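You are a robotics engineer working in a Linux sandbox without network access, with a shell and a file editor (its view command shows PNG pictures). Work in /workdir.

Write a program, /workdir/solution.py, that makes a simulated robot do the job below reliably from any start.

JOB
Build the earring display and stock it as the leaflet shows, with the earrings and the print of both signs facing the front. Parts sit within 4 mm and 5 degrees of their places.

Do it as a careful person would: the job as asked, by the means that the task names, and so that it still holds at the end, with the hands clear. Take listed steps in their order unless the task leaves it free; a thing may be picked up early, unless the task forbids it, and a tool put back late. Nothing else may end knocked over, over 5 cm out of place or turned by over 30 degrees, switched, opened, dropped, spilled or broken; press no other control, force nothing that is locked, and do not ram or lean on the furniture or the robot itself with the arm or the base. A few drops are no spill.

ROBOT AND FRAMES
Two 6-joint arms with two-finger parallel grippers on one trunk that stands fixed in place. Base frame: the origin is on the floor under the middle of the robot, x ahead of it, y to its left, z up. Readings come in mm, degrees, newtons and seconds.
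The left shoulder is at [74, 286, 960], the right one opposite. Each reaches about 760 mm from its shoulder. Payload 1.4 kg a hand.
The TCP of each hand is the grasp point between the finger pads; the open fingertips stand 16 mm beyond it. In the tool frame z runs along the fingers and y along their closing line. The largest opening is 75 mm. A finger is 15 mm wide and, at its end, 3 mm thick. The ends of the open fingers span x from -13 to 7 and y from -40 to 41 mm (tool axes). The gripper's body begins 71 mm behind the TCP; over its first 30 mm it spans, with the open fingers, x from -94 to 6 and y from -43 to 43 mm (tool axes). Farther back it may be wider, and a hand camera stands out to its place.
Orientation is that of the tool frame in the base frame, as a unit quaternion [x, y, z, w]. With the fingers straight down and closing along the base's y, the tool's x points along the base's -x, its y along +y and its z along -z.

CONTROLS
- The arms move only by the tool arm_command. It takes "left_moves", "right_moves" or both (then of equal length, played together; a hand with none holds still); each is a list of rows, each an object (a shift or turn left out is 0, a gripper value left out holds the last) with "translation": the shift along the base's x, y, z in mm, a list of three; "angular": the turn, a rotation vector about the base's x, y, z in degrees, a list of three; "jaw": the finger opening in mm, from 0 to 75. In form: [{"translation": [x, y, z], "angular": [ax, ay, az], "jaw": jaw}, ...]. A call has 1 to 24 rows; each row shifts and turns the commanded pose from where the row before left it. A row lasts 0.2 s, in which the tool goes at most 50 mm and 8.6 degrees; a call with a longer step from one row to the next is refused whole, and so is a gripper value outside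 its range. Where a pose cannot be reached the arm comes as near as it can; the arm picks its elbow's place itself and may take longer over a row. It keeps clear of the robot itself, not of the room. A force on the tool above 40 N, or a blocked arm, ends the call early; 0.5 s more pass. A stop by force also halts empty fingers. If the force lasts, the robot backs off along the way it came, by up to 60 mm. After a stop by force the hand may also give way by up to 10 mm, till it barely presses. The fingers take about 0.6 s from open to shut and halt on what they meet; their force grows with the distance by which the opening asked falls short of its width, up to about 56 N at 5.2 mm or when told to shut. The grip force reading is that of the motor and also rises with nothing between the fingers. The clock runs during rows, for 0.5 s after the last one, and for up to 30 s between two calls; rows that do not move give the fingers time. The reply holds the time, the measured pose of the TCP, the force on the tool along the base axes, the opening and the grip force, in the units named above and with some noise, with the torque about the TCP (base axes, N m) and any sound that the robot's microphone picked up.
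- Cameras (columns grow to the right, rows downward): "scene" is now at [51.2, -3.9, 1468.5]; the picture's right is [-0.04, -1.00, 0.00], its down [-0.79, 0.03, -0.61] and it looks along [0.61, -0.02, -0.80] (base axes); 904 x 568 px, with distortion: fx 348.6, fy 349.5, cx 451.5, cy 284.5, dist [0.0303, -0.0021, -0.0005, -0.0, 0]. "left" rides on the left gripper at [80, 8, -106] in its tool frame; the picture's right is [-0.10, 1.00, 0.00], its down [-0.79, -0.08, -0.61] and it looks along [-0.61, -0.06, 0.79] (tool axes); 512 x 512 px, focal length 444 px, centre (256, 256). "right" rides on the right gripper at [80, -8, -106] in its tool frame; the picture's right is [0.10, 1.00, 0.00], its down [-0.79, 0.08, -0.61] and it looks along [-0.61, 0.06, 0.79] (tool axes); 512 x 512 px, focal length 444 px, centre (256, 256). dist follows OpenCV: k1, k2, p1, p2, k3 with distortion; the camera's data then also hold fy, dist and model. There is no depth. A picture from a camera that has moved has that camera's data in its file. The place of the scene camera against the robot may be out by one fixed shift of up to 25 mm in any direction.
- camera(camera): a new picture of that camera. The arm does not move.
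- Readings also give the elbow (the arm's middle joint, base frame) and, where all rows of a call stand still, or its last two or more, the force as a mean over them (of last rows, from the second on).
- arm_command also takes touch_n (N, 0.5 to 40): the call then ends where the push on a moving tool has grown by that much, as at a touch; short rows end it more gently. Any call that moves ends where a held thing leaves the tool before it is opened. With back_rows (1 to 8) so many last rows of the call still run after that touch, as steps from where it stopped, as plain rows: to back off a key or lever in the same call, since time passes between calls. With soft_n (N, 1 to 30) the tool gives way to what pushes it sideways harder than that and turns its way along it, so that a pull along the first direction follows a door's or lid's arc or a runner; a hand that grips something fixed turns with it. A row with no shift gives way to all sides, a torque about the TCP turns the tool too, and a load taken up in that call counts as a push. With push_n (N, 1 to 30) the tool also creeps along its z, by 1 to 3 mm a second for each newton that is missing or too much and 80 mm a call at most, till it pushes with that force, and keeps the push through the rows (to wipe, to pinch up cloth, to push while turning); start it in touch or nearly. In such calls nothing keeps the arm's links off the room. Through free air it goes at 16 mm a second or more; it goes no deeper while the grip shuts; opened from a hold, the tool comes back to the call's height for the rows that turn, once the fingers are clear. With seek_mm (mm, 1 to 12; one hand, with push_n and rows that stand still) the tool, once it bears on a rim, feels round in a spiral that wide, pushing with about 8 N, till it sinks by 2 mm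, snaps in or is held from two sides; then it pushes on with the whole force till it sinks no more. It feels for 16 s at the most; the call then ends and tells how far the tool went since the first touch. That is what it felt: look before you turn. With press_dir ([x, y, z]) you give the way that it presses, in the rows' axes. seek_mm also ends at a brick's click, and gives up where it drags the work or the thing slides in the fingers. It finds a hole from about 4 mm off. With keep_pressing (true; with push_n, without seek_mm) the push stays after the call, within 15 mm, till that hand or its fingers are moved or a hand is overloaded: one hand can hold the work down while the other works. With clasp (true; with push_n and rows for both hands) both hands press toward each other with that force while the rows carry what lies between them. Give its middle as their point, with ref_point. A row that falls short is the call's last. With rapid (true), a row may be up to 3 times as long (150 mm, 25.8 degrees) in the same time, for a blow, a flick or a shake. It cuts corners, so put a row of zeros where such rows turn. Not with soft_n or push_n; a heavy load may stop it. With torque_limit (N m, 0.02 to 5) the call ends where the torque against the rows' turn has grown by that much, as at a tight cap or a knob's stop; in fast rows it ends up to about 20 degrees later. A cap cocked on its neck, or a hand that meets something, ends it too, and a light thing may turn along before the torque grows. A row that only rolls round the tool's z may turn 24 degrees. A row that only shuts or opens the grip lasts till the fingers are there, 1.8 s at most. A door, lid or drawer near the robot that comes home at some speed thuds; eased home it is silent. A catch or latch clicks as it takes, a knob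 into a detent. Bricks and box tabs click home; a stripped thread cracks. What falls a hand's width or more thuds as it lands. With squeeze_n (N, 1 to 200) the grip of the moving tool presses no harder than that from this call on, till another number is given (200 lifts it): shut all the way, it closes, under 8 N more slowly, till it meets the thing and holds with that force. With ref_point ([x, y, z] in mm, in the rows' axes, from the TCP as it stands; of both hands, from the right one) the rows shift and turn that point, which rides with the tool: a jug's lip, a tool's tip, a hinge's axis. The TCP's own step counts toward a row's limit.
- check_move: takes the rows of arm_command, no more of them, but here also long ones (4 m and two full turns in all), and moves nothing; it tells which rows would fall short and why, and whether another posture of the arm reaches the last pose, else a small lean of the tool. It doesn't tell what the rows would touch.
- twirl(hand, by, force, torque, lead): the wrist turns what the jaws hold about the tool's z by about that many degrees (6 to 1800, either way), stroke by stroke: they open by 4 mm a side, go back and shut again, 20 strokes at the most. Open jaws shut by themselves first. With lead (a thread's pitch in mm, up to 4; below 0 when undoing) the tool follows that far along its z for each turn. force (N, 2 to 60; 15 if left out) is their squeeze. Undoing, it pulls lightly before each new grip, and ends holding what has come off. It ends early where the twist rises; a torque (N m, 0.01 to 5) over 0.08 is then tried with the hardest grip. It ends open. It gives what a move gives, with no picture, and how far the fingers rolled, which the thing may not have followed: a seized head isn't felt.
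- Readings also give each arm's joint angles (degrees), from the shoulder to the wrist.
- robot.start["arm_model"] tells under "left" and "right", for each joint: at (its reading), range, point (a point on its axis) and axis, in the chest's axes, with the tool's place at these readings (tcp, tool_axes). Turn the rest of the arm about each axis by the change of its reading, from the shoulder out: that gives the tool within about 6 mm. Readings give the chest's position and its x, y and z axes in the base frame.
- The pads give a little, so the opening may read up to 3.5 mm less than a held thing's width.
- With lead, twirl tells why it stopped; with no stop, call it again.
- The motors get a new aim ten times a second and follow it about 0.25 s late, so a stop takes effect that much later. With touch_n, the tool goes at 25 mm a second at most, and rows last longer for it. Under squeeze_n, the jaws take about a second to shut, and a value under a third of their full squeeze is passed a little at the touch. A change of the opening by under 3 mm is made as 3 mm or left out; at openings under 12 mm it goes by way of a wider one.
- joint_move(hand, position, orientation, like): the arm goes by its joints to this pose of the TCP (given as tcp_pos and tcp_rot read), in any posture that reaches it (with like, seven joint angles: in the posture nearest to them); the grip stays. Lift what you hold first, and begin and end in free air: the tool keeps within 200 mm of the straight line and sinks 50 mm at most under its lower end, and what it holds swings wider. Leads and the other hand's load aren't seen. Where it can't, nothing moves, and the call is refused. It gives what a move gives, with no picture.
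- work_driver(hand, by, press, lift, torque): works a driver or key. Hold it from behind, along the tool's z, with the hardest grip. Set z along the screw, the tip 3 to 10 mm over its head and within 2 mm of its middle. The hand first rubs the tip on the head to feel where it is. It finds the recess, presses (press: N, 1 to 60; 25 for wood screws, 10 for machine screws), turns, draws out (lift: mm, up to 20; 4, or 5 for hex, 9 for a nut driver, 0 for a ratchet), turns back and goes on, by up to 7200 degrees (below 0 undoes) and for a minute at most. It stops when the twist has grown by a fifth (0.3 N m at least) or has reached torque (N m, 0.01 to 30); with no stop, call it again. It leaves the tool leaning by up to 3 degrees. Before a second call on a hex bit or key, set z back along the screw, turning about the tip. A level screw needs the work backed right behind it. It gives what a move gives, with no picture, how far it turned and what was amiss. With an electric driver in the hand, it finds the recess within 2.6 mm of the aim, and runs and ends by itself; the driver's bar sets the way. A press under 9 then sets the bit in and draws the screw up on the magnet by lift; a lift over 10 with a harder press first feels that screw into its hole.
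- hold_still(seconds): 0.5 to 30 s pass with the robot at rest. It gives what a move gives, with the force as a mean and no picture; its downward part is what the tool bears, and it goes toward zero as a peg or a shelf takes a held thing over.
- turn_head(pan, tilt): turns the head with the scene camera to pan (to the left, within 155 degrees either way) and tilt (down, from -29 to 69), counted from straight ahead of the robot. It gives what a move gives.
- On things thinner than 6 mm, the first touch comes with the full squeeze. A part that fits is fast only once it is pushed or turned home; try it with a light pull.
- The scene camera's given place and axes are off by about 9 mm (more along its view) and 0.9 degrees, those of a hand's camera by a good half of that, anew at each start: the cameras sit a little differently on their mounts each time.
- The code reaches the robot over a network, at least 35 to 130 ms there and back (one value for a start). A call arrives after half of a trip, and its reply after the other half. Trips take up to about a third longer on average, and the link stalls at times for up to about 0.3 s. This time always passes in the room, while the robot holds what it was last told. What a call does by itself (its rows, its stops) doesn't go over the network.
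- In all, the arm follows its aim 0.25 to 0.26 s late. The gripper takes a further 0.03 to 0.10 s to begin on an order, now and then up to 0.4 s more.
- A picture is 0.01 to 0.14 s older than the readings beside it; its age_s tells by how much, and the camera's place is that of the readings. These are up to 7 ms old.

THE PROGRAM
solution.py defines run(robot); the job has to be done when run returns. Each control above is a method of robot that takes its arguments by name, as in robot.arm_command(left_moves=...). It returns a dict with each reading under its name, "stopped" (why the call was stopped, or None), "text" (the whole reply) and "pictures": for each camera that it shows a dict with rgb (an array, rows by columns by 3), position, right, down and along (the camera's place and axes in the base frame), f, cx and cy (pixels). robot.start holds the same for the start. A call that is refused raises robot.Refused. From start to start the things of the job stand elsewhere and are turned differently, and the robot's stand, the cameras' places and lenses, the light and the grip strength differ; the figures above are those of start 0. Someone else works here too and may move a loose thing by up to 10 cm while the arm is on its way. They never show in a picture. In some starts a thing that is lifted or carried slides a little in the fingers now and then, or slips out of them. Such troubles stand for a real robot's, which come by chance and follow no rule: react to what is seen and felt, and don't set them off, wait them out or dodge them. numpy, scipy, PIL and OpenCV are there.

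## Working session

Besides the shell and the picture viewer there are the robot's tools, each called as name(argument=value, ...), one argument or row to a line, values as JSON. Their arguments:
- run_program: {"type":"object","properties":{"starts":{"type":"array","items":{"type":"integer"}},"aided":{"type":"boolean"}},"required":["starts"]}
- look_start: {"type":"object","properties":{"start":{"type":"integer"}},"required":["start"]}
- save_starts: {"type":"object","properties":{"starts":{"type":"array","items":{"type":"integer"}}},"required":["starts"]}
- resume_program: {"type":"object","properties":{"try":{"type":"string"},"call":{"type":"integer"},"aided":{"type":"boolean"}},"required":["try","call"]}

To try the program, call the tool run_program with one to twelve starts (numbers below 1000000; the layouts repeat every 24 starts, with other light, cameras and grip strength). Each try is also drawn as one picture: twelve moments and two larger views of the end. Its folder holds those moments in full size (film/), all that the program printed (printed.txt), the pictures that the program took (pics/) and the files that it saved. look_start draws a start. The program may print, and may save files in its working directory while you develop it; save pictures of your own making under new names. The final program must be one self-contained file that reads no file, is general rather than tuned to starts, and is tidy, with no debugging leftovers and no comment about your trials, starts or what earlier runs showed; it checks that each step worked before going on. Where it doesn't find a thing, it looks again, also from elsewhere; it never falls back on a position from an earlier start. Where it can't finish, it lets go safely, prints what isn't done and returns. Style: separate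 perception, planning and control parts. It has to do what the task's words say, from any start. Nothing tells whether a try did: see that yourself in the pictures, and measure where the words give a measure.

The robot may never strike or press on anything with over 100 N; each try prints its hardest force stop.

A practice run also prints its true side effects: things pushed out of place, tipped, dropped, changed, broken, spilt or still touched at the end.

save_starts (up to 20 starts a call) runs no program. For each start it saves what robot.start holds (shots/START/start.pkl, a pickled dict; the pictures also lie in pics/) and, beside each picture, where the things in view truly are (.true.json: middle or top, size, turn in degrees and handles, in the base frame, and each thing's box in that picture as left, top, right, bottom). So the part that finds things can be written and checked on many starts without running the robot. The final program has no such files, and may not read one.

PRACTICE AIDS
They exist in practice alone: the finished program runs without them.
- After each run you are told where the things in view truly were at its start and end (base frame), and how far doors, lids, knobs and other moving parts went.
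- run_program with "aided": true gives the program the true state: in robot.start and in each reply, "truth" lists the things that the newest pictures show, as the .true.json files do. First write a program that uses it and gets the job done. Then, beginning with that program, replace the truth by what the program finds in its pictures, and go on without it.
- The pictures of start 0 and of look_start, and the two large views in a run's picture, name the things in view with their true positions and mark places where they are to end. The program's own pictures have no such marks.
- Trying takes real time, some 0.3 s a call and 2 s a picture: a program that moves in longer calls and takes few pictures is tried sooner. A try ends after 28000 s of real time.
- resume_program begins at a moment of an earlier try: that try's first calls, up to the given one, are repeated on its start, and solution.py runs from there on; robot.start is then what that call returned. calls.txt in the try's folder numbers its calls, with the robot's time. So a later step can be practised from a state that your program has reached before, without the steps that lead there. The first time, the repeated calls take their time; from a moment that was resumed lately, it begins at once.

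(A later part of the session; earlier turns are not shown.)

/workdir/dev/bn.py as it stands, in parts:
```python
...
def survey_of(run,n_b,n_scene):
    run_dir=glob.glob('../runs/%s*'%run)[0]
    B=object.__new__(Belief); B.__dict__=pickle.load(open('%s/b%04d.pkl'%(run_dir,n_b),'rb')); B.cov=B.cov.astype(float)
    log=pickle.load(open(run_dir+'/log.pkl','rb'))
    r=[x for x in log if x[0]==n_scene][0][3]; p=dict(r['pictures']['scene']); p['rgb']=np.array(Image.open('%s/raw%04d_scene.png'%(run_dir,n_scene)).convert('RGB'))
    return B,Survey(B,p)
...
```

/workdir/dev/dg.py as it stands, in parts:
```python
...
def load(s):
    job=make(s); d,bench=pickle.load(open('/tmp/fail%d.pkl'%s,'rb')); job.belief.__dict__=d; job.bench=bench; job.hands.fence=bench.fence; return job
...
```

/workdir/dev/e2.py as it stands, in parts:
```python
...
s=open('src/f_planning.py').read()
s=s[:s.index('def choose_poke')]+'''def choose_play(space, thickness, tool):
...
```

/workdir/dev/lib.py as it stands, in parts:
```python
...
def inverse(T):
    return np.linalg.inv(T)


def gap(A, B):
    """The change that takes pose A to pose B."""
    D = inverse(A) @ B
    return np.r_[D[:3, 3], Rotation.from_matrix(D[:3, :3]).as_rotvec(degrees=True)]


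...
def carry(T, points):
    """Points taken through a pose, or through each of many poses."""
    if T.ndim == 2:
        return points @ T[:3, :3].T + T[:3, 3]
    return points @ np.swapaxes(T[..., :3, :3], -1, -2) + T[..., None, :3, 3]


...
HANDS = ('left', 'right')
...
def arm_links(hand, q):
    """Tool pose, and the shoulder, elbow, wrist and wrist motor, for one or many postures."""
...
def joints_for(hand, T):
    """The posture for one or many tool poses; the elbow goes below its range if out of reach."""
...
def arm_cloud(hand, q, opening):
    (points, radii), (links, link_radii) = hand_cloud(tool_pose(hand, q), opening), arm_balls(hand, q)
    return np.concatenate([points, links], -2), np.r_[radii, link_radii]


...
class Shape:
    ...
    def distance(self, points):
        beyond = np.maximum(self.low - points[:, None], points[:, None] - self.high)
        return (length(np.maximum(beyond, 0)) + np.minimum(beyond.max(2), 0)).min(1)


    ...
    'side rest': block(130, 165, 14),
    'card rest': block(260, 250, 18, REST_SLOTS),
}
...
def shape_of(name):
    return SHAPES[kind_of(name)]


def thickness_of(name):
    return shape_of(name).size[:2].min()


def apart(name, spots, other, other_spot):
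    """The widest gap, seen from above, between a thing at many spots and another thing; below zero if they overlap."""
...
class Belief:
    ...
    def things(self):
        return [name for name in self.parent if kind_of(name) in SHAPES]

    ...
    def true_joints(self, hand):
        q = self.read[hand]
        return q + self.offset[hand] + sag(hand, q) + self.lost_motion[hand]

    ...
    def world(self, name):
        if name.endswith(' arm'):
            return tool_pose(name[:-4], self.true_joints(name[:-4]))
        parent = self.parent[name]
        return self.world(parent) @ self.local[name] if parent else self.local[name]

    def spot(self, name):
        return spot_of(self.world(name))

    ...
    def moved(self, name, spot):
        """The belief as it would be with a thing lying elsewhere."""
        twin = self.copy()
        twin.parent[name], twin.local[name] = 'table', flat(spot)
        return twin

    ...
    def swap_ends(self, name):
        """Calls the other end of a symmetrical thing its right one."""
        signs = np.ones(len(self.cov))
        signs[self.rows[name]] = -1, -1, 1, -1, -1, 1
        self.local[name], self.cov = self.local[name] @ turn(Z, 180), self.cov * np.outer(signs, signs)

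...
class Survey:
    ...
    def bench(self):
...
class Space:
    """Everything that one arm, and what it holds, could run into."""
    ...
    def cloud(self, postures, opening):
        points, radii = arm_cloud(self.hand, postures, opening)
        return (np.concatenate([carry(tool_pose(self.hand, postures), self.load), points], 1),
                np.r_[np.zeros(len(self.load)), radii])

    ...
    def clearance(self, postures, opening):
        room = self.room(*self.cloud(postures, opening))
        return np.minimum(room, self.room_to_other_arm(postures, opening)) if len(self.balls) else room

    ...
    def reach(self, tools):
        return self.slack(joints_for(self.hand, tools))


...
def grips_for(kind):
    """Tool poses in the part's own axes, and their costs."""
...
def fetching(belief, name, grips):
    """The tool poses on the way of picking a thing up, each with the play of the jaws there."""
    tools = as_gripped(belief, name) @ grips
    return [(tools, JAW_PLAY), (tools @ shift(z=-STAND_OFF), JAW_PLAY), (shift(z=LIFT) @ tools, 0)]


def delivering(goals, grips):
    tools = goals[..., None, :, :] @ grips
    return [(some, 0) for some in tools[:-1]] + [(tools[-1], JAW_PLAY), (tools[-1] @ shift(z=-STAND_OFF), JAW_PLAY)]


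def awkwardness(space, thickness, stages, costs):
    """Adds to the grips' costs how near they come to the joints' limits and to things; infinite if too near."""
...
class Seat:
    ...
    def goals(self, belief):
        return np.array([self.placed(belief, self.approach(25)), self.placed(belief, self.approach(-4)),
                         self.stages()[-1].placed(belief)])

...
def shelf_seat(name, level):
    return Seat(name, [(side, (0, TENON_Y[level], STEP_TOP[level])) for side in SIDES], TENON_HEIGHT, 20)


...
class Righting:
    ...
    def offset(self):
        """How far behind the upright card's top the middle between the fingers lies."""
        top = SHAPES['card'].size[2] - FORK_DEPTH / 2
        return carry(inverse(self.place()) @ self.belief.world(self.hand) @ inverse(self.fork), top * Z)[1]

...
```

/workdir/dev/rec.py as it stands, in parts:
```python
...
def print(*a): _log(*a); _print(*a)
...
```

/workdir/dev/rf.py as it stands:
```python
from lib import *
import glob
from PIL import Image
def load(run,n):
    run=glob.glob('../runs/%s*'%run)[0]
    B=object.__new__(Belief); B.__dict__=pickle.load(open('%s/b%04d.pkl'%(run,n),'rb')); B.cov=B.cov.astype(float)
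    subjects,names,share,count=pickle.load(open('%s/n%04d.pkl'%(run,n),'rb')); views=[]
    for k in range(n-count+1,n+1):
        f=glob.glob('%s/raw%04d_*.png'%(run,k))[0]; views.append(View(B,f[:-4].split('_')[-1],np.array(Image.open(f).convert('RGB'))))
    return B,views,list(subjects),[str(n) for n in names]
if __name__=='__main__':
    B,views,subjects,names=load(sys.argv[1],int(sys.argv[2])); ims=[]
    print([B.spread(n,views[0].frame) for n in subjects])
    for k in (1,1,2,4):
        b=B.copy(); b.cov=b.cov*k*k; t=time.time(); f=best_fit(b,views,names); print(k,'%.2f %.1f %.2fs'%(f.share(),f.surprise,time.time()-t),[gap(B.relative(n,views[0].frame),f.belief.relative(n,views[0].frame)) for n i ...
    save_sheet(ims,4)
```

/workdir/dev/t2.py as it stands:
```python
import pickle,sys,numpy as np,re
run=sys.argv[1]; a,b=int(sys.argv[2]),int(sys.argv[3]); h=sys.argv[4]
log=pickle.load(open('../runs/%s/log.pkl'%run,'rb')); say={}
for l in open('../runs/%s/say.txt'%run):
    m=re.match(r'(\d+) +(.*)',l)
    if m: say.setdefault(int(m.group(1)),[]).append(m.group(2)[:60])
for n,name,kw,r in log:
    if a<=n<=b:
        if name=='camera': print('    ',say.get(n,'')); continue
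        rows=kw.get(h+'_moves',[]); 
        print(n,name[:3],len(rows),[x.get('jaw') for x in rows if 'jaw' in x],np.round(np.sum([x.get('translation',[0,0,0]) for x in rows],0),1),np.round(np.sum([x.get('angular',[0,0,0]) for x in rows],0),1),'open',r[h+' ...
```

View /workdir/runs/040_start25/film.png

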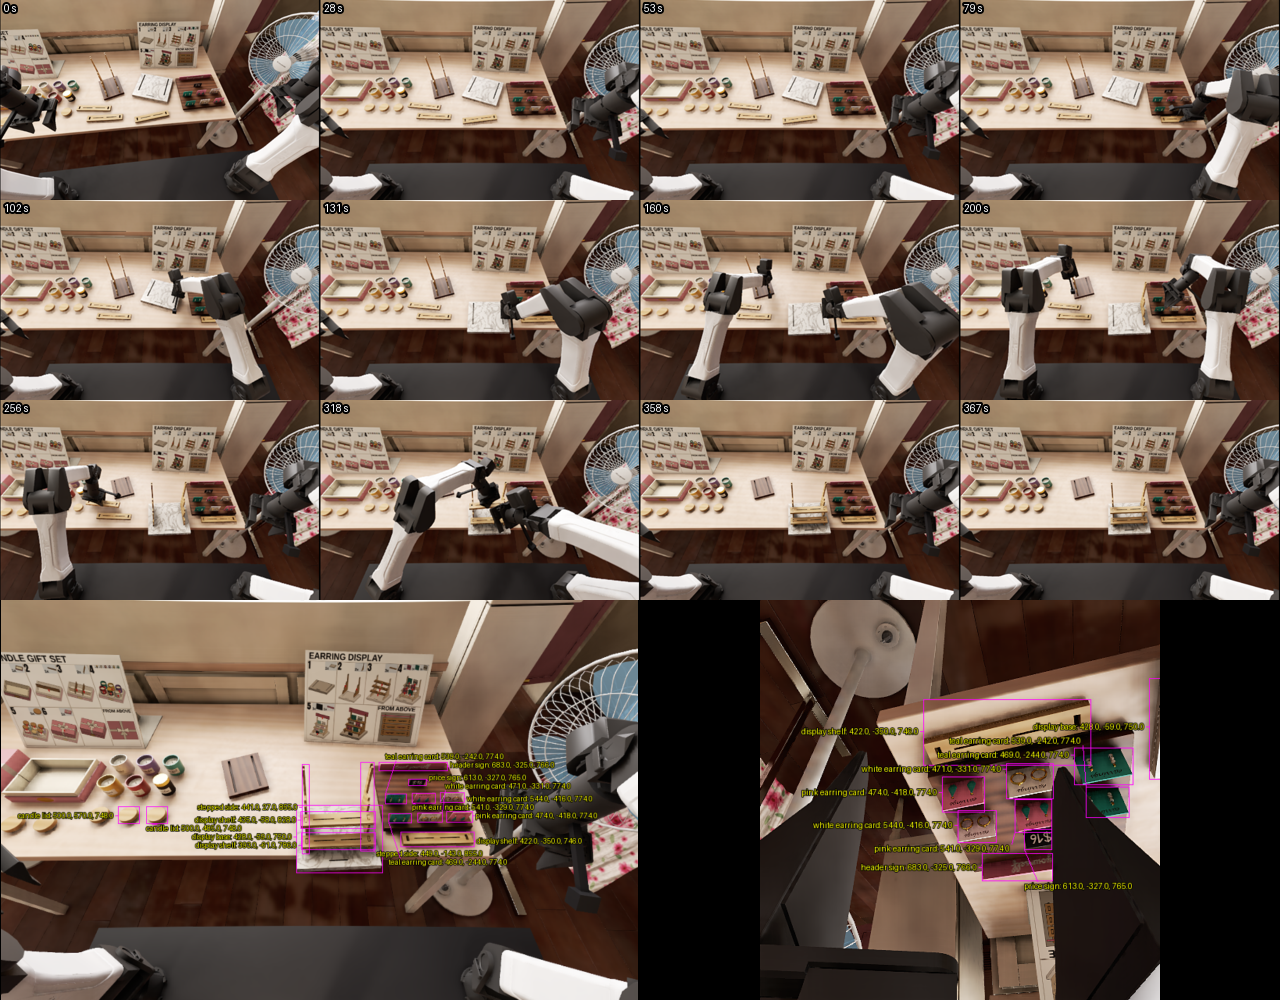

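```bash
cd /workdir/dev; cat > t13.py <<'E'
from lib import *
import bn
B0,S=bn.survey_of('040_start25',21,4); bench=S.bench(); print(bench.front,bench.left,bench.right)
for nb in (44,242):
  B=object.__new__(Belief); B.__dict__=pickle.load(open('../runs/040_start25/b%04d.pkl'%nb,'rb')); B.cov=B.cov.astype(float)
  print([(n,B.spot(n).round()) for n in B.things() if B.parent[n]=='table'], apart('shelf 1',B.spot('shelf 1'),'card rest',B.spot('card rest')))
seat=shelf_seat('shelf 1',2); name='shelf 1'
poses,costs=grips_for('shelf'); th=thickness_of(name)
for sw in (0,1):
  for h in HANDS:
    sp=Space(B,h,bench.fence,ignore=[name],alone=True); st=fetching(B,name,poses); f=awkwardness(sp,th,st,costs)
    print(h,'room',np.min([sp.clearance(joints_for(h,t),th+p) for t,p in st],axis=0).max())
    for seat.end in (-1,1):
      c=awkwardness(sp,th,delivering(seat.goals(B),poses),costs*0); print(h,seat.end,np.isfinite(f).sum(),np.isfinite(c).sum(),(f+c).min())
  B.swap_ends(name)
E
python3 t13.py; sed -n 1,140p src/b_models.py
```

```text
382.0 456.78539536388223 -464.2135514782896
[('card rest', array([ 566., -341.,  -90.])), ('side rest', array([675., 232., -72.])), ('base', array([ 637.,  -51., -111.])), ('shelf 1', array([ 410., -364.,  -90.])), ('shelf 2', array([447., 250.,  86.])), ('shelf 3', array([521., 321.,  82.]))] 12.809203334388258
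[('card rest', array([ 564., -347.,  -90.])), ('side rest', array([673., 223., -72.])), ('base', array([423., -72., -89.])), ('shelf 1', array([ 408., -364.,  -90.]))] 12.399477435426064
left room 6.43901007909642
left -1 0 4 inf
left 1 0 0 inf
right room -0.030469707769043453
right -1 0 8 inf
right 1 0 16 inf
left room 6.43901007909642
left -1 0 4 inf
left 1 0 0 inf
right room -0.030469707769043453
right -1 0 8 inf
right 1 0 16 inf
# ======================================================================================
# Model of the robot
# ======================================================================================
# Joints: heading, shoulder, elbow, wrist pitch, wrist yaw, roll.

HANDS = ('left', 'right')
SIGN = {'left': 1, 'right': -1}
OTHER = {'left': 'right', 'right': 'left'}
ROOT = {hand: np.array([60., 300 * SIGN[hand], 960]) for hand in HANDS}
SHOULDER_OUT, UPPER_ARM, FOREARM, WRIST, ELBOW_SET = 20., 264., 252.24, 74., 13.76
HUB = np.array([-44., 0, -166.3])
JOINT_LOW = np.array([-110, -80, 24, -87, -87, -117.])
JOINT_HIGH = np.array([110, 115, 168, 87, 87, 117.])
PARKED = {'left': np.array([52, -9, 107, 72, 0, 0.]), 'right': np.array([-22, -18, 112, 76, 0, 0.])}
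MOUNT = {'left': nudge([79.6, 7.7, -106.2, -28.43, -31.34, 91.76]),
         'right': nudge([79.6, -7.7, -106.2, -30.57, -27.72, 81.08])}
FOCAL, PIXELS = 444.4, 512
TIP = 15.
WIDE_OPEN = 75.


def arm_links(hand, q):
    """Tool pose, and the shoulder, elbow, wrist and wrist motor, for one or many postures."""
    heading, shoulder, elbow, pitch, yaw, roll = np.moveaxis(np.radians(q), -1, 0)[..., None]
    out = np.cos(heading) * X + np.sin(heading) * Y
    side = np.cos(heading) * Y - np.sin(heading) * X

    def lean(angle):
        return np.sin(angle) * out + np.cos(angle) * Z

    at_shoulder = ROOT[hand] + SHOULDER_OUT * out
    at_elbow = at_shoulder + UPPER_ARM * lean(shoulder)
    at_wrist = at_elbow + FOREARM * lean(shoulder + elbow - ELBOW_SET * RAD)
    link, inward = lean(shoulder + elbow + pitch), lean(shoulder + elbow + pitch + np.pi / 2)
    hub = at_wrist + WRIST * link
    z = np.cos(yaw) * link + np.sin(yaw) * side
    across = np.cos(yaw) * side - np.sin(yaw) * link
    x = np.cos(roll) * inward + np.sin(roll) * across
    y = np.cos(roll) * across - np.sin(roll) * inward
    T = np.zeros(x.shape[:-1] + (4, 4))
    T[..., :3, :] = np.stack([x, y, z, hub - HUB[0] * x - HUB[2] * z], -1)
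    T[..., 3, 3] = 1
    return T, at_shoulder, at_elbow, at_wrist, hub - 68 * inward


def tool_pose(hand, q):
    return arm_links(hand, q)[0]


def joints_for(hand, T):
    """The posture for one or many tool poses; the elbow goes below its range if out of reach."""
    x, z = T[..., :3, 0], T[..., :3, 2]
    hub = T[..., :3, 3] + T[..., :3, :3] @ HUB - ROOT[hand]
    heading = np.arctan2(hub[..., 1], hub[..., 0])[..., None]
    out = np.cos(heading) * X + np.sin(heading) * Y
    side = np.cos(heading) * Y - np.sin(heading) * X
    pitch = np.arctan2((z * out).sum(-1), z[..., 2]) % (2 * np.pi)
    yaw = np.arcsin(np.clip((z * side).sum(-1), -1, 1))
    r = (hub * out).sum(-1) - WRIST * np.sin(pitch) - SHOULDER_OUT
    h = hub[..., 2] - WRIST * np.cos(pitch)
    cosine = (r * r + h * h - UPPER_ARM ** 2 - FOREARM ** 2) / (2 * UPPER_ARM * FOREARM)
    bend = np.arccos(np.clip(cosine, -1, 1)) - np.maximum(cosine - 1, 0)
    shoulder = np.arctan2(r, h) - np.arctan2(FOREARM * np.sin(bend), UPPER_ARM + FOREARM * np.cos(bend))
    elbow = bend + ELBOW_SET * RAD
    inward = np.cos(pitch)[..., None] * out - np.sin(pitch)[..., None] * Z
    roll = np.arctan2((x * np.cross(z, inward)).sum(-1), (x * inward).sum(-1))
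    return np.degrees(np.stack([heading[..., 0], shoulder, elbow, pitch - shoulder - elbow, yaw, roll], -1))


def joint_slack(q):
    """Degrees to the nearest limit; the last ones of the elbow add little reach and count less."""
    bent = q[..., 2] - JOINT_LOW[2]
    return np.minimum(np.minimum(q - JOINT_LOW, JOINT_HIGH - q).min(-1), bent * (bent.clip(0) + 20) / 100)


def jacobian(hand, q):
    """Change of the tool pose for one degree of each joint."""
    T = tool_pose(hand, np.vstack([q, q + 1e-3 * np.eye(6)]))
    D = inverse(T[0]) @ T[1:]
    return np.vstack([D[:, :3, 3].T, np.array([D[:, 2, 1], D[:, 0, 2], D[:, 1, 0]]) / RAD]) * 1e3


def within_limits(hand, q, low, high):
    """The posture between limits that comes nearest to the tool pose of another, leaning rather than short."""
    tool, weights = tool_pose(hand, q), np.array([1, 1, 1, 1.5, 1.5, 1.5])
    free = np.ones(6, bool)
    while not ((q >= low) & (q <= high)).all():
        free &= (q > low) & (q < high)
        q = q.clip(low, high)
        for _ in range(2):
            J = (jacobian(hand, q) * weights[:, None])[:, free]
            error = gap(tool_pose(hand, q), tool) * weights
            q[free] += np.linalg.solve(J.T @ J + .1 * np.eye(free.sum()), J.T @ error)
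    return q


def leverage(hand, q, point):
    """The joint torques, in N mm, for a force at a point and a torque."""
    T, J = tool_pose(hand, q), jacobian(hand, q)
    turning = (T[:3, :3] @ J[3:]).T
    return np.c_[(T[:3, :3] @ J[:3]).T / RAD + np.cross(turning, point - T[:3, 3]), turning]


def sag(hand, q):
    """How far the links give under their own weight, which the motors do not read."""
    T, _, elbow, wrist, _ = arm_links(hand, q)
    out = np.stack([np.cos(q[..., 0] * RAD), np.sin(q[..., 0] * RAD)], -1)
    palm = T[..., :3, 3] + T[..., :3, :3] @ [-28, 0, -119]
    r = [((p - ROOT[hand])[..., :2] * out).sum(-1) for p in (elbow, wrist, palm)]
    give = np.zeros(q.shape)
    give[..., 1] = 6e-4 * (1.2 * r[0] + .9 * r[1] + r[2])
    give[..., 3] = 4e-3 * (r[2] - r[1])
    return give


# A finger in tool axes, y counted outward from its pad: rows of (z, x from, x to, thickness).
FINGER = np.array([[15, -5.5, 6.5, 2.7], [-13, -31, 6.5, 7.5], [-52, -91, 6.5, 24], [-68, -93, 7, 28]])
PALM = grid((-84, 3), (-43, 43), (-90, -55))


def finger_points():
    points = []
    for a, b in zip(FINGER, FINGER[1:]):
        for z, x0, x1, thick in dots(a, b, 6 if a[0] > 0 else 13)[int(a[0] < 0):]:
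            points += [(x0, 0, z), (x1, 0, z), *dots((x0, thick, z), (x1, thick, z), 11)]
    return np.array(points)


FINGER_POINTS = finger_points()
HAND_BALLS = np.array([*[(x, y, -78, 14) for x in (-73, -54, -35, -15) for y in (-32, -11, 11, 32)],
                       *[(-44, 0, z, 31) for z in range(-105, -200, -18)], (-83, 0, -100, 19),
                       *[(x, 0, -128, 9) for x in range(-5, 80, 12)], (88, 0, -117, 25)], float)


def finger_pair(points, opening):
    outward = points + (0, opening / 2, 0)
    return [outward, outward * (1, -1, 1)]


def arm_balls(hand, q):
```

```bash
cd /workdir/dev; cat > t13.py <<'E'
from lib import *
import bn
B0,S=bn.survey_of('040_start25',21,4); bench=S.bench()
name='shelf 1'; poses,costs=grips_for('shelf'); th=thickness_of(name)
for nb in (21,44,242):
  B=object.__new__(Belief); B.__dict__=pickle.load(open('../runs/040_start25/b%04d.pkl'%nb,'rb')); B.cov=B.cov.astype(float)
  if nb==21: B=B.moved(name,np.array([410.,-365,-90]))
  h='right'; sp=Space(B,h,bench.fence,ignore=[name],alone=True); st=fetching(B,name,poses)
  R=np.array([sp.clearance(joints_for(h,t),th+p) for t,p in st]); S_=np.array([sp.reach(t) for t,p in st]).min(0); R[:,S_<2]=-99
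  k=R.min(0).argmax(); print(nb,poses[k][:3,3],poses[k][:3,2],R[:,k],B.spot('card rest'),B.spot(name))
  pts,rad=sp.cloud(joints_for(h,st[0][0][k:k+1]),th+16)
  for n in B.things():
    if n!=name:
      d=(shape_of(n).distance(carry(inverse(B.world(n)),pts[0]))-rad)
      if d.min()<12: print('  ',n,d.min().round(1),pts[0][d.argmin()],B.world(n)[:3,3],gap(np.eye(4),B.local[n])[3:])
E
python3 t13.py
```

```text
21 [23.9   0.   18.14] [ 0.41  0.   -0.91] [ 6.2  17.39 25.4 ] [ 587.92 -331.3   -88.65] [ 410. -365.  -90.]
   card rest 10.0 [ 457.25 -296.4   766.61] [ 587.92 -331.3   739.83] [ -0.01   0.   -88.65]
44 [70.  0. 17.] [ 0.  0. -1.] [-0.02 14.06 14.13] [ 566.12 -341.28  -90.13] [ 410.09 -364.2   -90.23]
   card rest -0.0 [ 441.28 -427.83  757.87] [ 566.12 -341.28  739.87] [ -0.     0.01 -90.13]
   card 3 2.3 [ 457.   -449.77  802.37] [ 460.43 -427.44  743.87] [ 0.02 -0.01 -0.14]
242 [-30.   0.  17.] [ 0.  0. -1.] [-0.03 13.35 17.22] [ 563.64 -347.25  -90.3 ] [ 407.87 -363.72  -90.13]
   card rest -0.0 [ 439.39 -327.3   759.73] [ 563.64 -347.25  741.73] [ -0.     0.01 -90.3 ]
   card 2 1.6 [ 455.1  -371.08  804.23] [ 458.18 -346.46  745.75] [ 0.33 -0.01 -0.13]
   card 3 1.9 [ 455.   -414.83  804.23] [ 457.7  -433.09  745.73] [-0.02 -0.01 -0.14]
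```

```bash
cd /workdir/dev; cat > t14.py <<'E'
from lib import *
import glob
run=sys.argv[1]; lo,hi=int(sys.argv[2]),int(sys.argv[3])
for f in sorted(glob.glob('../runs/%s/b0*.pkl'%run)):
  n=int(f[-8:-4])
  if lo<=n<=hi:
    B=object.__new__(Belief); B.__dict__=pickle.load(open(f,'rb')); B.cov=B.cov.astype(float)
    print(n,' '.join('%s%s'%(k[:2]+k[-1],B.spot(k).round().astype(int)) for k in B.things() if B.parent[k]=='table'),B.world('table')[2,3].round(1),B.offset['left'].round(1),B.offset['right'].round(1),pickle.load(open(f.replace('/b0','/n0'),'rb'))[0][:2])
E
python3 t14.py 040_start25 0 62; python3 t14.py 040_start41 0 200 | cut -c1-260 | awk 'NR<12||NR>36'
```

```text
12 cat[ 587 -320  -89] sit[677 256 -70] bae[ 649  -26 -109] sh1[432  -1  98] sh2[450 268  88] sh3[522 341  84] 739.6 [ 0.  0.  0. -0.  0. -0.] [ 0. -0. -0. -0.  0.  0.] ('card rest', 'side rest')
21 cat[ 588 -331  -89] sit[680 244 -71] bae[ 651  -37 -110] sh1[434 -12  98] sh2[453 258  88] sh3[525 330  84] 739.8 [ 0.3 -0.3 -0.6 -2.  -0.8  0.9] [ 0. -0. -0. -0.  0.  0.] ('card rest', 'side rest')
25 cat[ 573 -339  -89] sit[676 236 -71] bae[ 641  -48 -111] sh1[425 -18  97] sh2[448 252  87] sh3[522 323  83] 739.3 [-0.9 -0.9  0.5 -2.6 -0.6  0.7] [-1.   1.  -1.4  2.7 -1.9 -1.6] ('shelf 1',)
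28 cat[ 567 -341  -90] sit[676 233 -72] bae[ 637  -50 -111] sh1[419 -19  96] sh2[447 251  86] sh3[521 321  82] 739.8 [-1.  -1.1  0.6 -2.4 -0.9  1. ] [-0.6  0.3 -0.9  3.3 -2.8 -0.9] ('shelf 1',)
32 cat[ 566 -341  -90] sit[676 232 -72] bae[ 637  -51 -111] sh1[419 -19  96] sh2[447 251  86] sh3[521 321  82] 739.7 [-1.  -1.1  0.6 -2.4 -0.9  1.1] [-0.6  0.3 -0.9  3.3 -2.9 -0.8] ('shelf 1',)
36 cat[ 566 -341  -90] sit[675 232 -72] bae[ 637  -51 -111] sh2[447 250  86] sh3[521 321  82] 739.9 [-1.1 -1.1  0.6 -2.4 -0.9  1.1] [-0.6  0.2 -0.9  3.4 -2.9 -0.8] ('shelf 1',)
44 cat[ 566 -341  -90] sit[675 232 -72] bae[ 637  -51 -111] sh1[ 410 -364  -90] sh2[447 250  86] sh3[521 321  82] 739.9 [-1.1 -1.1  0.6 -2.4 -0.9  1.1] [-0.6  0.2 -0.9  3.4 -2.9 -0.7] ('shelf 1',)
47 cat[ 568 -342  -90] sit[675 232 -72] bae[ 638  -51 -111] sh1[ 410 -363  -90] sh2[447 249  86] sh3[521 320  82] 740.2 [-1.2 -1.1  0.5 -2.4 -0.7  0.9] [-0.9  0.3 -1.   3.5 -2.4 -1.1] ('base',)
49 cat[ 565 -343  -90] sit[675 230 -72] bae[ 636  -54 -111] sh1[ 410 -363  -90] sh2[447 249  86] sh3[521 320  82] 740.8 [-1.2 -1.1  0.5 -2.3 -0.8  1. ] [-0.7 -0.1 -0.6  3.3 -2.6 -0.8] ('base',)
54 cat[ 565 -343  -90] sit[676 230 -72] bae[ 636  -54 -111] sh1[ 410 -363  -90] sh2[447 249  86] sh3[521 320  82] 740.7 [-1.2 -1.1  0.5 -2.3 -0.8  1. ] [-0.7 -0.1 -0.6  3.3 -2.6 -0.8] ('base',)
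58 cat[ 565 -343  -90] sit[675 230 -72] bae[ 600  -43 -110] sh1[ 410 -363  -90] sh2[447 249  86] sh3[521 320  82] 740.5 [-1.3 -1.1  0.5 -2.3 -0.8  1. ] [-0.7 -0.1 -0.6  3.2 -2.6 -0.8] ('base',)
61 cat[ 565 -343  -90] sit[675 230 -72] bae[ 566  -42 -110] sh1[ 410 -363  -90] sh2[447 249  86] sh3[521 320  82] 740.5 [-1.3 -1.1  0.5 -2.3 -0.8  1. ] [-0.7 -0.1 -0.6  3.2 -2.6 -0.8] ('base',)
12 cat[ 533 -295  -89] sit[781 246 -86] bae[ 646   12 -174] sh1[433 269  81] sh2[549 289  85] sh3[440 -39 111] 741.0 [-0.  0.  0. -0. -0.  0.] [ 0.  0. -0. -0.  0. -0.] ('card rest', 'side rest')
23 cat[ 533 -295  -89] sit[781 246 -86] bae[ 646   12 -174] sh1[433 269  81] sh2[549 289  85] sh3[440 -39 111] 741.0 [-0.  0. -0. -0. -0. -0.] [ 0. -0. -0. -0.  0.  0.] ('card rest', 'side rest')
32 cat[ 549 -302  -89] sit[798 238 -86] bae[ 662    5 -174] sh1[450 263  81] sh2[566 282  85] sh3[455 -45 110] 741.7 [-0.1 -0.7 -1.2 -4.4 -2.9  0.9] [ 0.  0.  0. -0.  0. -0.] ('card rest', 'side rest')
37 cat[ 543 -300  -89] sit[798 240 -86] bae[ 659    6 -175] sh1[449 267  80] sh2[567 287  84] sh3[452 -41 110] 741.1 [ 0.1 -1.1 -0.5 -4.3 -3.3  1.4] [-1.3 -0.  -1.  -0.5 -0.3 -1.2] ('shelf 3',)
39 cat[ 544 -301  -89] sit[798 240 -86] bae[ 659    6 -175] sh1[449 266  80] sh2[567 286  84] sh3[453 -43 110] 740.9 [-0.  -1.  -0.6 -4.2 -3.1  1.4] [-1.4 -0.  -1.  -0.6 -0.2 -1.4] ('shelf 3',)
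42 cat[ 544 -301  -89] sit[798 240 -86] bae[ 659    6 -175] sh1[449 266  80] sh2[567 286  84] sh3[453 -43 110] 740.9 [-0.  -1.  -0.6 -4.2 -3.1  1.4] [-1.4 -0.  -1.  -0.6 -0.2 -1.4] ('shelf 3',)
46 cat[ 544 -301  -89] sit[798 239 -86] bae[ 660    5 -175] sh1[450 265  80] sh2[567 285  84] 740.3 [-0.1 -0.8 -0.6 -4.3 -3.   1.3] [-1.5  0.  -0.9 -0.7 -0.1 -1.5] ('shelf 3',)
54 cat[ 544 -301  -89] sit[798 239 -86] bae[ 660    5 -175] sh1[450 265  80] sh2[567 285  84] sh3[516 372 -90] 740.3 [-0.1 -0.8 -0.6 -4.4 -3.   1.2] [-1.5  0.  -0.9 -0.7 -0.1 -1.5] ('shelf 3',)
58 cat[ 543 -300  -89] sit[799 239 -86] bae[ 660    6 -175] sh1[450 266  80] sh2[568 286  84] sh3[516 372 -90] 740.4 [ 0.1 -0.8 -0.7 -4.2 -3.4  1.5] [-1.4  0.1 -1.1 -0.6 -0.3 -1.2] ('base',)
60 cat[ 543 -300  -89] sit[799 239 -86] bae[ 660    7 -175] sh1[451 266  80] sh2[568 286  84] sh3[516 372 -90] 740.4 [ 0.1 -0.7 -0.8 -4.3 -3.4  1.6] [-1.4  0.1 -1.1 -0.6 -0.4 -1.2] ('base',)
65 cat[ 543 -300  -89] sit[800 239 -86] bae[ 661    5 -175] sh1[451 266  80] sh2[568 286  84] sh3[516 372 -90] 739.6 [ 0.1 -0.7 -0.6 -4.5 -3.4  1.6] [-1.4  0.2 -1.  -0.8 -0.4 -1.2] ('base',)
150 cat[ 543 -301  -89] sit[800 239 -86] bae[432 -29 -90] sh1[451 266  80] sh2[568 286  84] sh3[516 372 -90] 738.8 [ 0.1 -0.7 -0.4 -4.8 -3.4  1.5] [-1.5  0.3 -1.  -0.9 -0.3 -1.3] ('base',)
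155 cat[ 543 -301  -89] sit[800 239 -86] bae[433 -28 -90] sh1[451 266  80] sh2[568 286  84] sh3[516 372 -90] 738.8 [ 0.1 -0.7 -0.4 -4.8 -3.4  1.5] [-1.5  0.3 -1.  -0.9 -0.3 -1.3] ('side 2',)
158 cat[ 544 -301  -89] sit[800 238 -86] bae[433 -28 -90] sh1[451 265  80] sh2[568 285  84] sh3[516 372 -90] 738.6 [ 0.1 -0.8 -0.3 -4.9 -3.4  1.4] [-1.5  0.3 -0.9 -1.  -0.3 -1.3] ('side 2',)
163 cat[ 544 -301  -89] sit[801 238 -86] bae[433 -28 -90] sh1[451 265  80] sh2[568 285  84] sh3[516 372 -90] 738.8 [ 0.1 -0.7 -0.4 -4.9 -3.4  1.4] [-1.5  0.3 -0.9 -0.9 -0.3 -1.3] ('side 2',)
165 cat[ 545 -302  -89] sit[804 237 -86] bae[433 -28 -90] sh1[453 264  80] sh2[570 284  84] sh3[518 372 -90] 739.4 [ 0.  -0.4 -1.3 -4.4 -3.4  1.4] [-1.7  0.4 -1.2 -0.8 -0.3 -1.3] ('side 2',)
172 cat[ 545 -302  -89] sit[804 237 -86] bae[433 -28 -90] sh1[453 264  80] sh2[570 284  84] sh3[518 372 -90] 739.4 [ 0.  -0.4 -1.3 -4.4 -3.4  1.4] [-1.7  0.4 -1.2 -0.8 -0.3 -1.3] ('side 2',)
176 cat[ 545 -302  -89] sit[802 237 -86] bae[433 -28 -90] sh1[453 264  80] sh2[570 284  84] sh3[518 372 -90] 739.6 [ 0.  -0.4 -1.2 -4.4 -3.4  1.4] [-1.7  0.3 -1.2 -0.7 -0.3 -1.4] ('side 2',)
181 cat[ 545 -302  -89] sit[802 237 -86] bae[433 -28 -90] sh1[453 264  80] sh2[570 284  84] sh3[518 372 -90] 739.5 [ 0.  -0.4 -1.2 -4.4 -3.4  1.4] [-1.7  0.3 -1.2 -0.7 -0.3 -1.4] ('side 2',)
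183 cat[ 546 -303  -89] sit[805 236 -86] bae[433 -28 -90] sh1[454 264  80] sh2[571 284  84] sh3[519 372 -90] 740.6 [-0.  -0.2 -2.  -3.9 -3.4  1.4] [-1.8  0.3 -1.4 -0.5 -0.2 -1.4] ('side 2',)
189 cat[ 546 -303  -89] sit[805 236 -86] bae[433 -28 -90] sh1[454 264  80] sh2[571 284  84] sh3[519 372 -90] 740.6 [-0.  -0.2 -2.  -3.9 -3.4  1.4] [-1.8  0.3 -1.4 -0.5 -0.2 -1.4] ('side 2',)
192 cat[ 546 -303  -89] sit[804 235 -86] bae[433 -28 -90] sh1[454 264  80] sh2[571 284  84] sh3[519 372 -90] 740.7 [-0.  -0.2 -2.  -3.9 -3.4  1.4] [-1.8  0.3 -1.4 -0.5 -0.2 -1.4] ('side 2',)
197 cat[ 546 -303  -89] sit[804 235 -86] bae[433 -28 -90] sh1[454 264  80] sh2[571 284  84] sh3[519 372 -90] 740.7 [-0.  -0.2 -2.  -3.9 -3.4  1.4] [-1.8  0.3 -1.4 -0.5 -0.2 -1.4] ('side 2',)
199 cat[ 547 -303  -89] sit[807 234 -86] bae[433 -28 -90] sh1[456 263  80] sh2[573 283  84] sh3[520 372 -90] 741.8 [-0.   0.1 -3.  -3.2 -3.4  1.4] [-1.9  0.3 -1.7 -0.3 -0.1 -1.5] ('side 2',)
```

```bash
cd /workdir/runs/040_start41; python3 -c "
import cv2,numpy as np
ims=[cv2.resize(cv2.imread('fit%04d.jpg'%n),(512,512)) for n in (155,158,163,165,181,183)]
cv2.imwrite('/tmp/s.png',np.vstack([np.hstack(ims[:3]),np.hstack(ims[3:])]))"; cd /workdir/dev; python3 t2.py 040_start41 152 166 left
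```

```text
152 arm 8 [] [-16.1  -2.5  54.7] [-0.6 -0.8 -0. ] open 31.5 0.2 pos [ 386.3 -108.9  805.6] [ 43.8 123.5  53.8] ['INSTALL side 2 left 8.12 -1 [0.,-29.6,60.8] [-0.,0.9,-0.4]']
153 arm 21 [] [343.2 318.7 -26.8] [ -0.4 -22.6   5.2] open 31.5 0.1 pos [728.3 205.4 796.4] [ -6.3 107.3   8.3] 
154 arm 1 [34.0] [0 0 0] [0 0 0] open 34.5 0.0 pos [729.  204.9 796.3] [ -6.2 107.1   8.3] 
     
156 arm 2 [] [ 6.9  2.3 -4.7] [0.9 0.4 1. ] open 34.5 0.1 pos [738.4 204.5 795.2] [ -3.8 107.8   8.1] 
157 arm 1 [] [ 2.7 -0.   3.5] [-0.2 -0.8 -0. ] open 34.5 0.0 pos [739.9 204.7 796.4] [ -4.1 107.8   8.1] 
     
159 arm 4 [] [ 19.5   0.  -13.4] [-0.3  0.5 -0.5] open 34.5 0.1 pos [757.  207.  775.9] [  4.6 107.2   7.7] 
160 arm 1 [] [ 8.4  0.7 32.6] [-0.9 -3.   1.2] open 34.5 0.0 pos [765.3 206.4 797.8] [  3.9 107.7   8. ] 
161 arm 1 [] [ -9.9  -8.2 -30.6] [ 0.5  2.8 -0.6] open 34.5 0.1 pos [762.6 203.  794.1] [  3.7 107.7   8.1] 
162 arm 1 [] [ 1.3  7.9 -3.1] [-0.4 -0.1  0.2] open 34.5 0.0 pos [762.  206.  791.2] [  2.9 107.3   8.2] 
     ['close 34.00 [-1.7,0.9,-5.3,0.,-0.4,-0.3]']
164 arm 6 [] [-24.3 -10.4  44.3] [-0.3 -2.6 -0.3] open 34.5 0.0 pos [728.9 201.8 800.5] [ -6.3 108.1   8.3] 
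     ['look 0.32 s5.0 side 2=0.44/84 BAD']
166 arm 24 [] [-557.   269.8  179.6] [-24.7  47.9  50.7] open 34.5 0.1 pos [180.  470.7 999.2] [75.7 93.4  1.3] 
```

View /tmp/s.png

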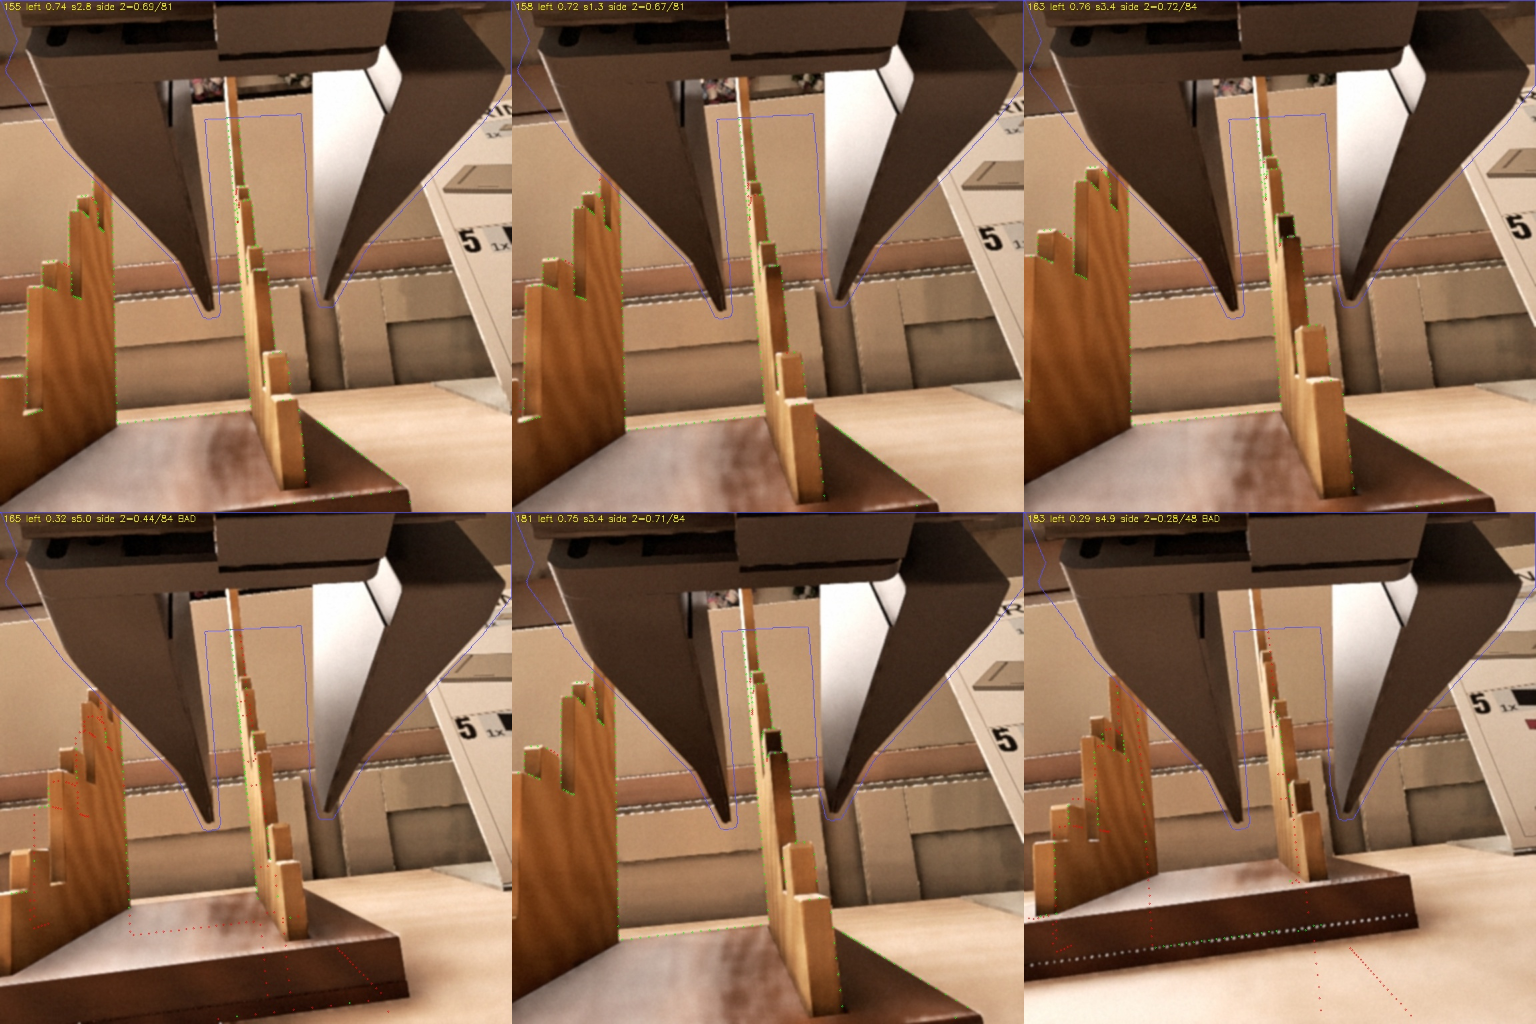

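```bash
cd /workdir/dev; cat > t15.py <<'E'
from lib import *
import glob
run=sys.argv[1]; lo,hi=int(sys.argv[2]),int(sys.argv[3]); h=sys.argv[4]
log=pickle.load(open('../runs/%s/log.pkl'%run,'rb'))
for n,name,kw,r in log:
  if lo<=n<=hi and name=='arm_command' and h+'_moves' in kw:
    rows=kw[h+'_moves']; print(n,len(rows),np.sum([x.get('translation',[0,0,0]) for x in rows],0).round(1),np.array(r[h+'_tcp_pos']),np.array(r[h+'_joint angles']),np.array(r[h+'_force']),np.array(r[h+'_torque']),r['stopped'] or '', 'OOR' if 'out of reach' in r['text'] else '')
E
python3 t15.py 040_start41 152 200 left; cat > t16.py <<'E'
from lib import *
for nb in (158,163,165,181,197):
  B=object.__new__(Belief); B.__dict__=pickle.load(open('../runs/040_start41/b%04d.pkl'%nb,'rb')); B.cov=B.cov.astype(float)
  q=B.true_joints('left'); pts,rad=arm_cloud('left',q,34); z=pts[:,2]-rad-B.world('table')[2,3]; k=z.argmin()
  print(nb,q,z[k].round(1),pts[k],rad[k],[x.round() for x in arm_links('left',q)[1:]],B.world('left')[:3,3])
  for n in B.things():
      d=(shape_of(n).distance(carry(inverse(B.world(n)),pts))-rad)
      if d.min()<25: print('    ',n,d.min().round(1),pts[d.argmin()],rad[d.argmin()])
E
python3 t16.py; sed -n 140,175p src/b_models.py
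```

```text
152 8 [-16.1  -2.5  54.7] [ 386.3 -108.9  805.6] [ 58.2  55.9   0.   64.3  43.8 123.5  53.8] [ 0.8  0.7 -2.6] [-0.09  0.   -0.05]  
153 21 [343.2 318.7 -26.8] [728.3 205.4 796.4] [ 11.7  68.3   0.   59.3  -6.3 107.3   8.3] [-3.5  0.1  0.7] [0.01 0.11 0.05]  
154 1 [0 0 0] [729.  204.9 796.3] [ 11.7  68.4   0.   59.1  -6.2 107.1   8.3] [-5.4  0.9  1.8] [-0.04  0.    0.05]  
156 2 [ 6.9  2.3 -4.7] [738.4 204.5 795.2] [ 11.8  71.4   0.   53.4  -3.8 107.8   8.1] [-2.  -0.2  0.3] [-0.09  0.03 -0.01]  
157 1 [ 2.7 -0.   3.5] [739.9 204.7 796.4] [ 11.7  71.4   0.   53.4  -4.1 107.8   8.1] [-6.9  1.3  0.9] [-0.04 -0.06  0.01]  
159 4 [ 19.5   0.  -13.4] [757.  207.  775.9] [ 11.1  81.8   0.   35.7   4.6 107.2   7.7] [-0.1 -0.8  0.4] [0.   0.05 0.06]  
160 1 [ 8.4  0.7 32.6] [765.3 206.4 797.8] [ 11.1  80.8   0.   34.8   3.9 107.7   8. ] [12.1 -2.7 -2.7] [ 0.05  0.1  -0.08]  
161 1 [ -9.9  -8.2 -30.6] [762.6 203.  794.1] [ 11.5  80.5   0.   35.7   3.7 107.7   8.1] [ 4.2 -1.   0.3] [0.06 0.1  0.  ]  
162 1 [ 1.3  7.9 -3.1] [762.  206.  791.2] [ 11.1  80.2   0.   37.    2.9 107.3   8.2] [ 3.8 -1.5 -0.1] [0.08 0.11 0.04]  
164 6 [-24.3 -10.4  44.3] [728.9 201.8 800.5] [ 12.2  68.1   0.   59.1  -6.3 108.1   8.3] [ 2.9 -0.1 -1.8] [ 0.02  0.06 -0.05]  
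166 24 [-557.   269.8  179.6] [180.  470.7 999.2] [-52.4  -9.1   0.  107.9  75.7  93.4   1.3] [ 1.3  0.8 -0.6] [ 0.08 -0.07  0.1 ]  
169 1 [0 0 0] [179.9 470.7 999.1] [-52.4  -9.1   0.  107.9  75.7  93.5   1.2] [1.1 1.  0.7] [ 0.02 -0.02  0.08]  
170 24 [ 537.  -275.8 -159.6] [713.2 194.1 843.4] [ 13.3  60.1   0.   63.9  -1.8 108.9   8.9] [-9.3  3.1  0.8] [ 0.02  0.03 -0.07]  
171 4 [ 15.2  12.7 -54.5] [728.7 203.3 790.3] [ 12.1  69.8   0.   57.1  -4.5 108.2   8.7] [-7.5  1.7  2.5] [-0.01  0.03  0.08]  
173 3 [ 5.7  1.9 -1.1] [735.8 204.4 791.2] [ 11.9  71.4   0.   54.1  -4.  108.    7.9] [-8.   1.4  2.4] [-0.04  0.04  0.08]  
174 1 [ 8.8 -2.1 29.6] [738.9 203.9 795.5] [ 11.8  71.3   0.   53.9  -4.5 107.8   8.3] [ 2.6 -0.7 -4.5] [ 0.09 -0.02  0.  ]  
175 1 [0.5 1.5 0.8] [739.  204.5 795.6] [ 11.7  71.3   0.   53.8  -4.4 107.7   8. ] [ 0.2 -0.1 -1.3] [ 0.   -0.02  0.  ]  
177 4 [ 15.1   3.2 -36.7] [758.1 207.4 775.4] [ 11.1  82.6   0.   34.2   5.4 107.3   8. ] [-0.9  0.2  0.2] [0.02 0.04 0.03]  
178 1 [ 6.6 -9.7 32.2] [762.5 204.1 790.4] [ 11.4  81.4   0.   34.5   4.5 107.7   7.7] [14.6 -2.9 -3.2] [-0.02  0.07  0.04]  
179 1 [-2.1 -0.5 -5.1] [760.8 203.1 792. ] [ 11.5  80.1   0.   37.    3.1 107.7   7.8] [ 4.8 -0.2 -2.3] [ 0.01  0.05 -0.05]  
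180 1 [ -2.8   8.9 -20.9] [762.3 205.4 792.1] [ 11.2  80.4   0.   36.2   3.5 107.3   7.9] [ 5.7 -1.5 -0.4] [0.02 0.08 0.  ]  
182 6 [-28.6 -10.4  29.5] [726.8 201.3 793.4] [ 12.3  68.5   0.   59.6  -6.8 108.1   8.1] [ 3.9 -0.2 -1.7] [ 0.06  0.09 -0.05]  
184 24 [-556.2  269.2  181.4] [179.2 470.9 996.4] [-52.4  -8.9   0.  108.5  75.4  93.7   1.1] [ 1.7  0.7 -0.1] [0.08 0.   0.06]  
187 24 [ 540.2 -261.4 -155.5] [713.9 209.6 840.9] [ 11.5  59.1   0.   67.2  -5.6 107.    8.9] [-8.   2.1  1.1] [ 0.05  0.03 -0.04]  
188 3 [ 15.   -7.3 -43.7] [729.7 199.3 799.3] [ 12.4  68.5   0.   58.4  -5.7 108.    8.7] [-6.1  1.5  2.4] [-0.01  0.08 -0.04]  
190 2 [ 5.6  9.4 -7.2] [736.  202.4 795.7] [ 12.1  70.7   0.   54.8  -4.4 108.1   8.2] [-4.5  0.4  0.9] [-0.09  0.05  0.  ]  
191 1 [ 3.7 -1.4  2.9] [740.2 203.8 797.6] [ 11.8  71.1   0.   54.4  -5.6 107.6   7.9] [-8.5  1.1  3.3] [-0.03  0.01  0.  ]  
193 4 [ 20.2   2.8 -12.6] [759.  207.4 775.7] [ 11.1  82.5   0.   34.7   4.6 107.3   7.8] [0.5 0.2 0.8] [0.02 0.07 0.03]  
194 1 [ 5.2 -8.  25. ] [767.8 203.5 798.1] [ 11.4  82.    0.   32.5   4.5 107.6   7.5] [ 2.8 -0.2 -0.3] [-0.04 -0.07  0.03]  
195 1 [ -6.8  -0.2 -23.7] [764.1 203.5 787.8] [ 11.4  82.8   0.   32.2   5.5 107.8   8. ] [-1.1  0.5 -1.6] [ 0.08 -0.1  -0.03]  
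196 1 [ 3.4 -0.9 16.9] [759.9 203.2 784.5] [ 11.6  82.    0.   34.    5.4 108.    8.1] [ 8.1 -2.1 -4. ] [ 0.02  0.08 -0.02]  
198 6 [-33.1  -2.   10. ] [726.4 200.3 792.4] [ 12.4  68.6   0.   59.8  -7.2 108.5   8.4] [ 7.7 -1.4 -2.5] [ 0.03  0.02 -0.06]  
200 24 [-553.7  267.8  184. ] [179.8 469.1 991.2] [-52.1  -9.    0.  109.8  74.4  93.6   1.3] [3.5 2.6 1.8] [0.04 0.03 0.06]  
158 [-11.77  71.55  53.01  -8.71  14.41  -6.76] 17.6 [609.74 182.62 781.26] 25.0 [array([ 80., 296., 960.]), array([ 325.,  245., 1044.]), array([556., 197., 954.]), array([650., 177., 983.])] [752.49 193.08 812.49]
     side 2 13.9 [767.26 210.94 810.3 ] 0.0
     shelf 2 21.0 [609.74 182.62 781.26] 25.0
163 [-11.18  80.36  36.54  -1.63  13.95  -6.76] 11.0 [631.85 183.68 774.77] 25.0 [array([ 80., 296., 960.]), array([ 335.,  246., 1004.]), array([576., 198., 947.]), array([670., 179., 977.])] [774.18 194.71 806.9 ]
     side 2 13.0 [784.04 212.23 794.21] 0.0
165 [-12.1   68.49  57.9  -10.22  14.69  -6.81] 22.3 [600.58 181.41 786.71] 25.0 [array([ 80., 296., 960.]), array([ 320.,  244., 1057.]), array([547., 196., 960.]), array([642., 175., 988.])] [742.28 191.82 816.77]
     side 2 22.0 [758.26 209.5  815.06] 0.0
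     shelf 2 17.2 [600.58 181.41 786.71] 25.0
181 [-11.28  80.9   34.95  -0.52  13.97  -6.45] 12.2 [632.79 183.19 776.7 ] 25.0 [array([ 80., 296., 960.]), array([ 335.,  245., 1002.]), array([577., 197., 949.]), array([671., 178., 979.])] [775.46 193.31 808.33]
     side 2 13.1 [790.08 211.42 806.98] 0.0
197 [-11.47  82.61  32.05   1.92  14.6   -6.65] 7.2 [631.   181.72 772.81] 25.0 [array([ 80., 296., 960.]), array([336., 244., 994.]), array([579., 195., 946.]), array([674., 175., 974.])] [774.34 192.5  801.91]
     side 2 13.7 [786.14 176.83 788.97] 0.0
def arm_balls(hand, q):
    """Centres and radii of balls that cover the links behind the hand."""
    _, shoulder, elbow, wrist, motor = arm_links(hand, q)
    centres = [motor, *np.linspace(wrist, elbow, 7), *np.linspace(elbow, shoulder, 5)[1:]]
    return np.stack(centres, -2), np.array([46, 45, 36, 36, 38, 40, 44, 52, 44, 44, 46, 55.])


def hand_cloud(tool, opening):
    """Centres and radii of balls that stand for the hand."""
    fingers = np.vstack(finger_pair(FINGER_POINTS, opening))
    return carry(tool, np.vstack([fingers, HAND_BALLS[:, :3]])), np.r_[np.zeros(len(fingers)), HAND_BALLS[:, 3]]


def arm_cloud(hand, q, opening):
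    (points, radii), (links, link_radii) = hand_cloud(tool_pose(hand, q), opening), arm_balls(hand, q)
    return np.concatenate([points, links], -2), np.r_[radii, link_radii]


def hand_hulls(opening):
    """Convex pieces, in tool axes, of the fingers and the palm."""
    rings = [grid((x0, x1), (0, thick), (z,)) for z, x0, x1, thick in FINGER]
    return [PALM] + [hull for a, b in zip(rings, rings[1:]) for hull in finger_pair(np.vstack([a, b]), opening)]


# ======================================================================================
# Models of the parts
# ======================================================================================
# A part's origin is the middle of its underside; x runs to the viewer's right, y to the back.

class Shape:
    """Boxes for clearance and occlusion, and dots along the edges that a camera can see."""

    def __init__(self, boxes, edges):
        self.low, self.high = np.array(boxes, float).transpose(1, 0, 2)
        self.bounds = np.array([self.low.min(0), self.high.max(0)])
        self.middle, self.size = self.bounds.mean(0), self.bounds[1] - self.bounds[0]
```

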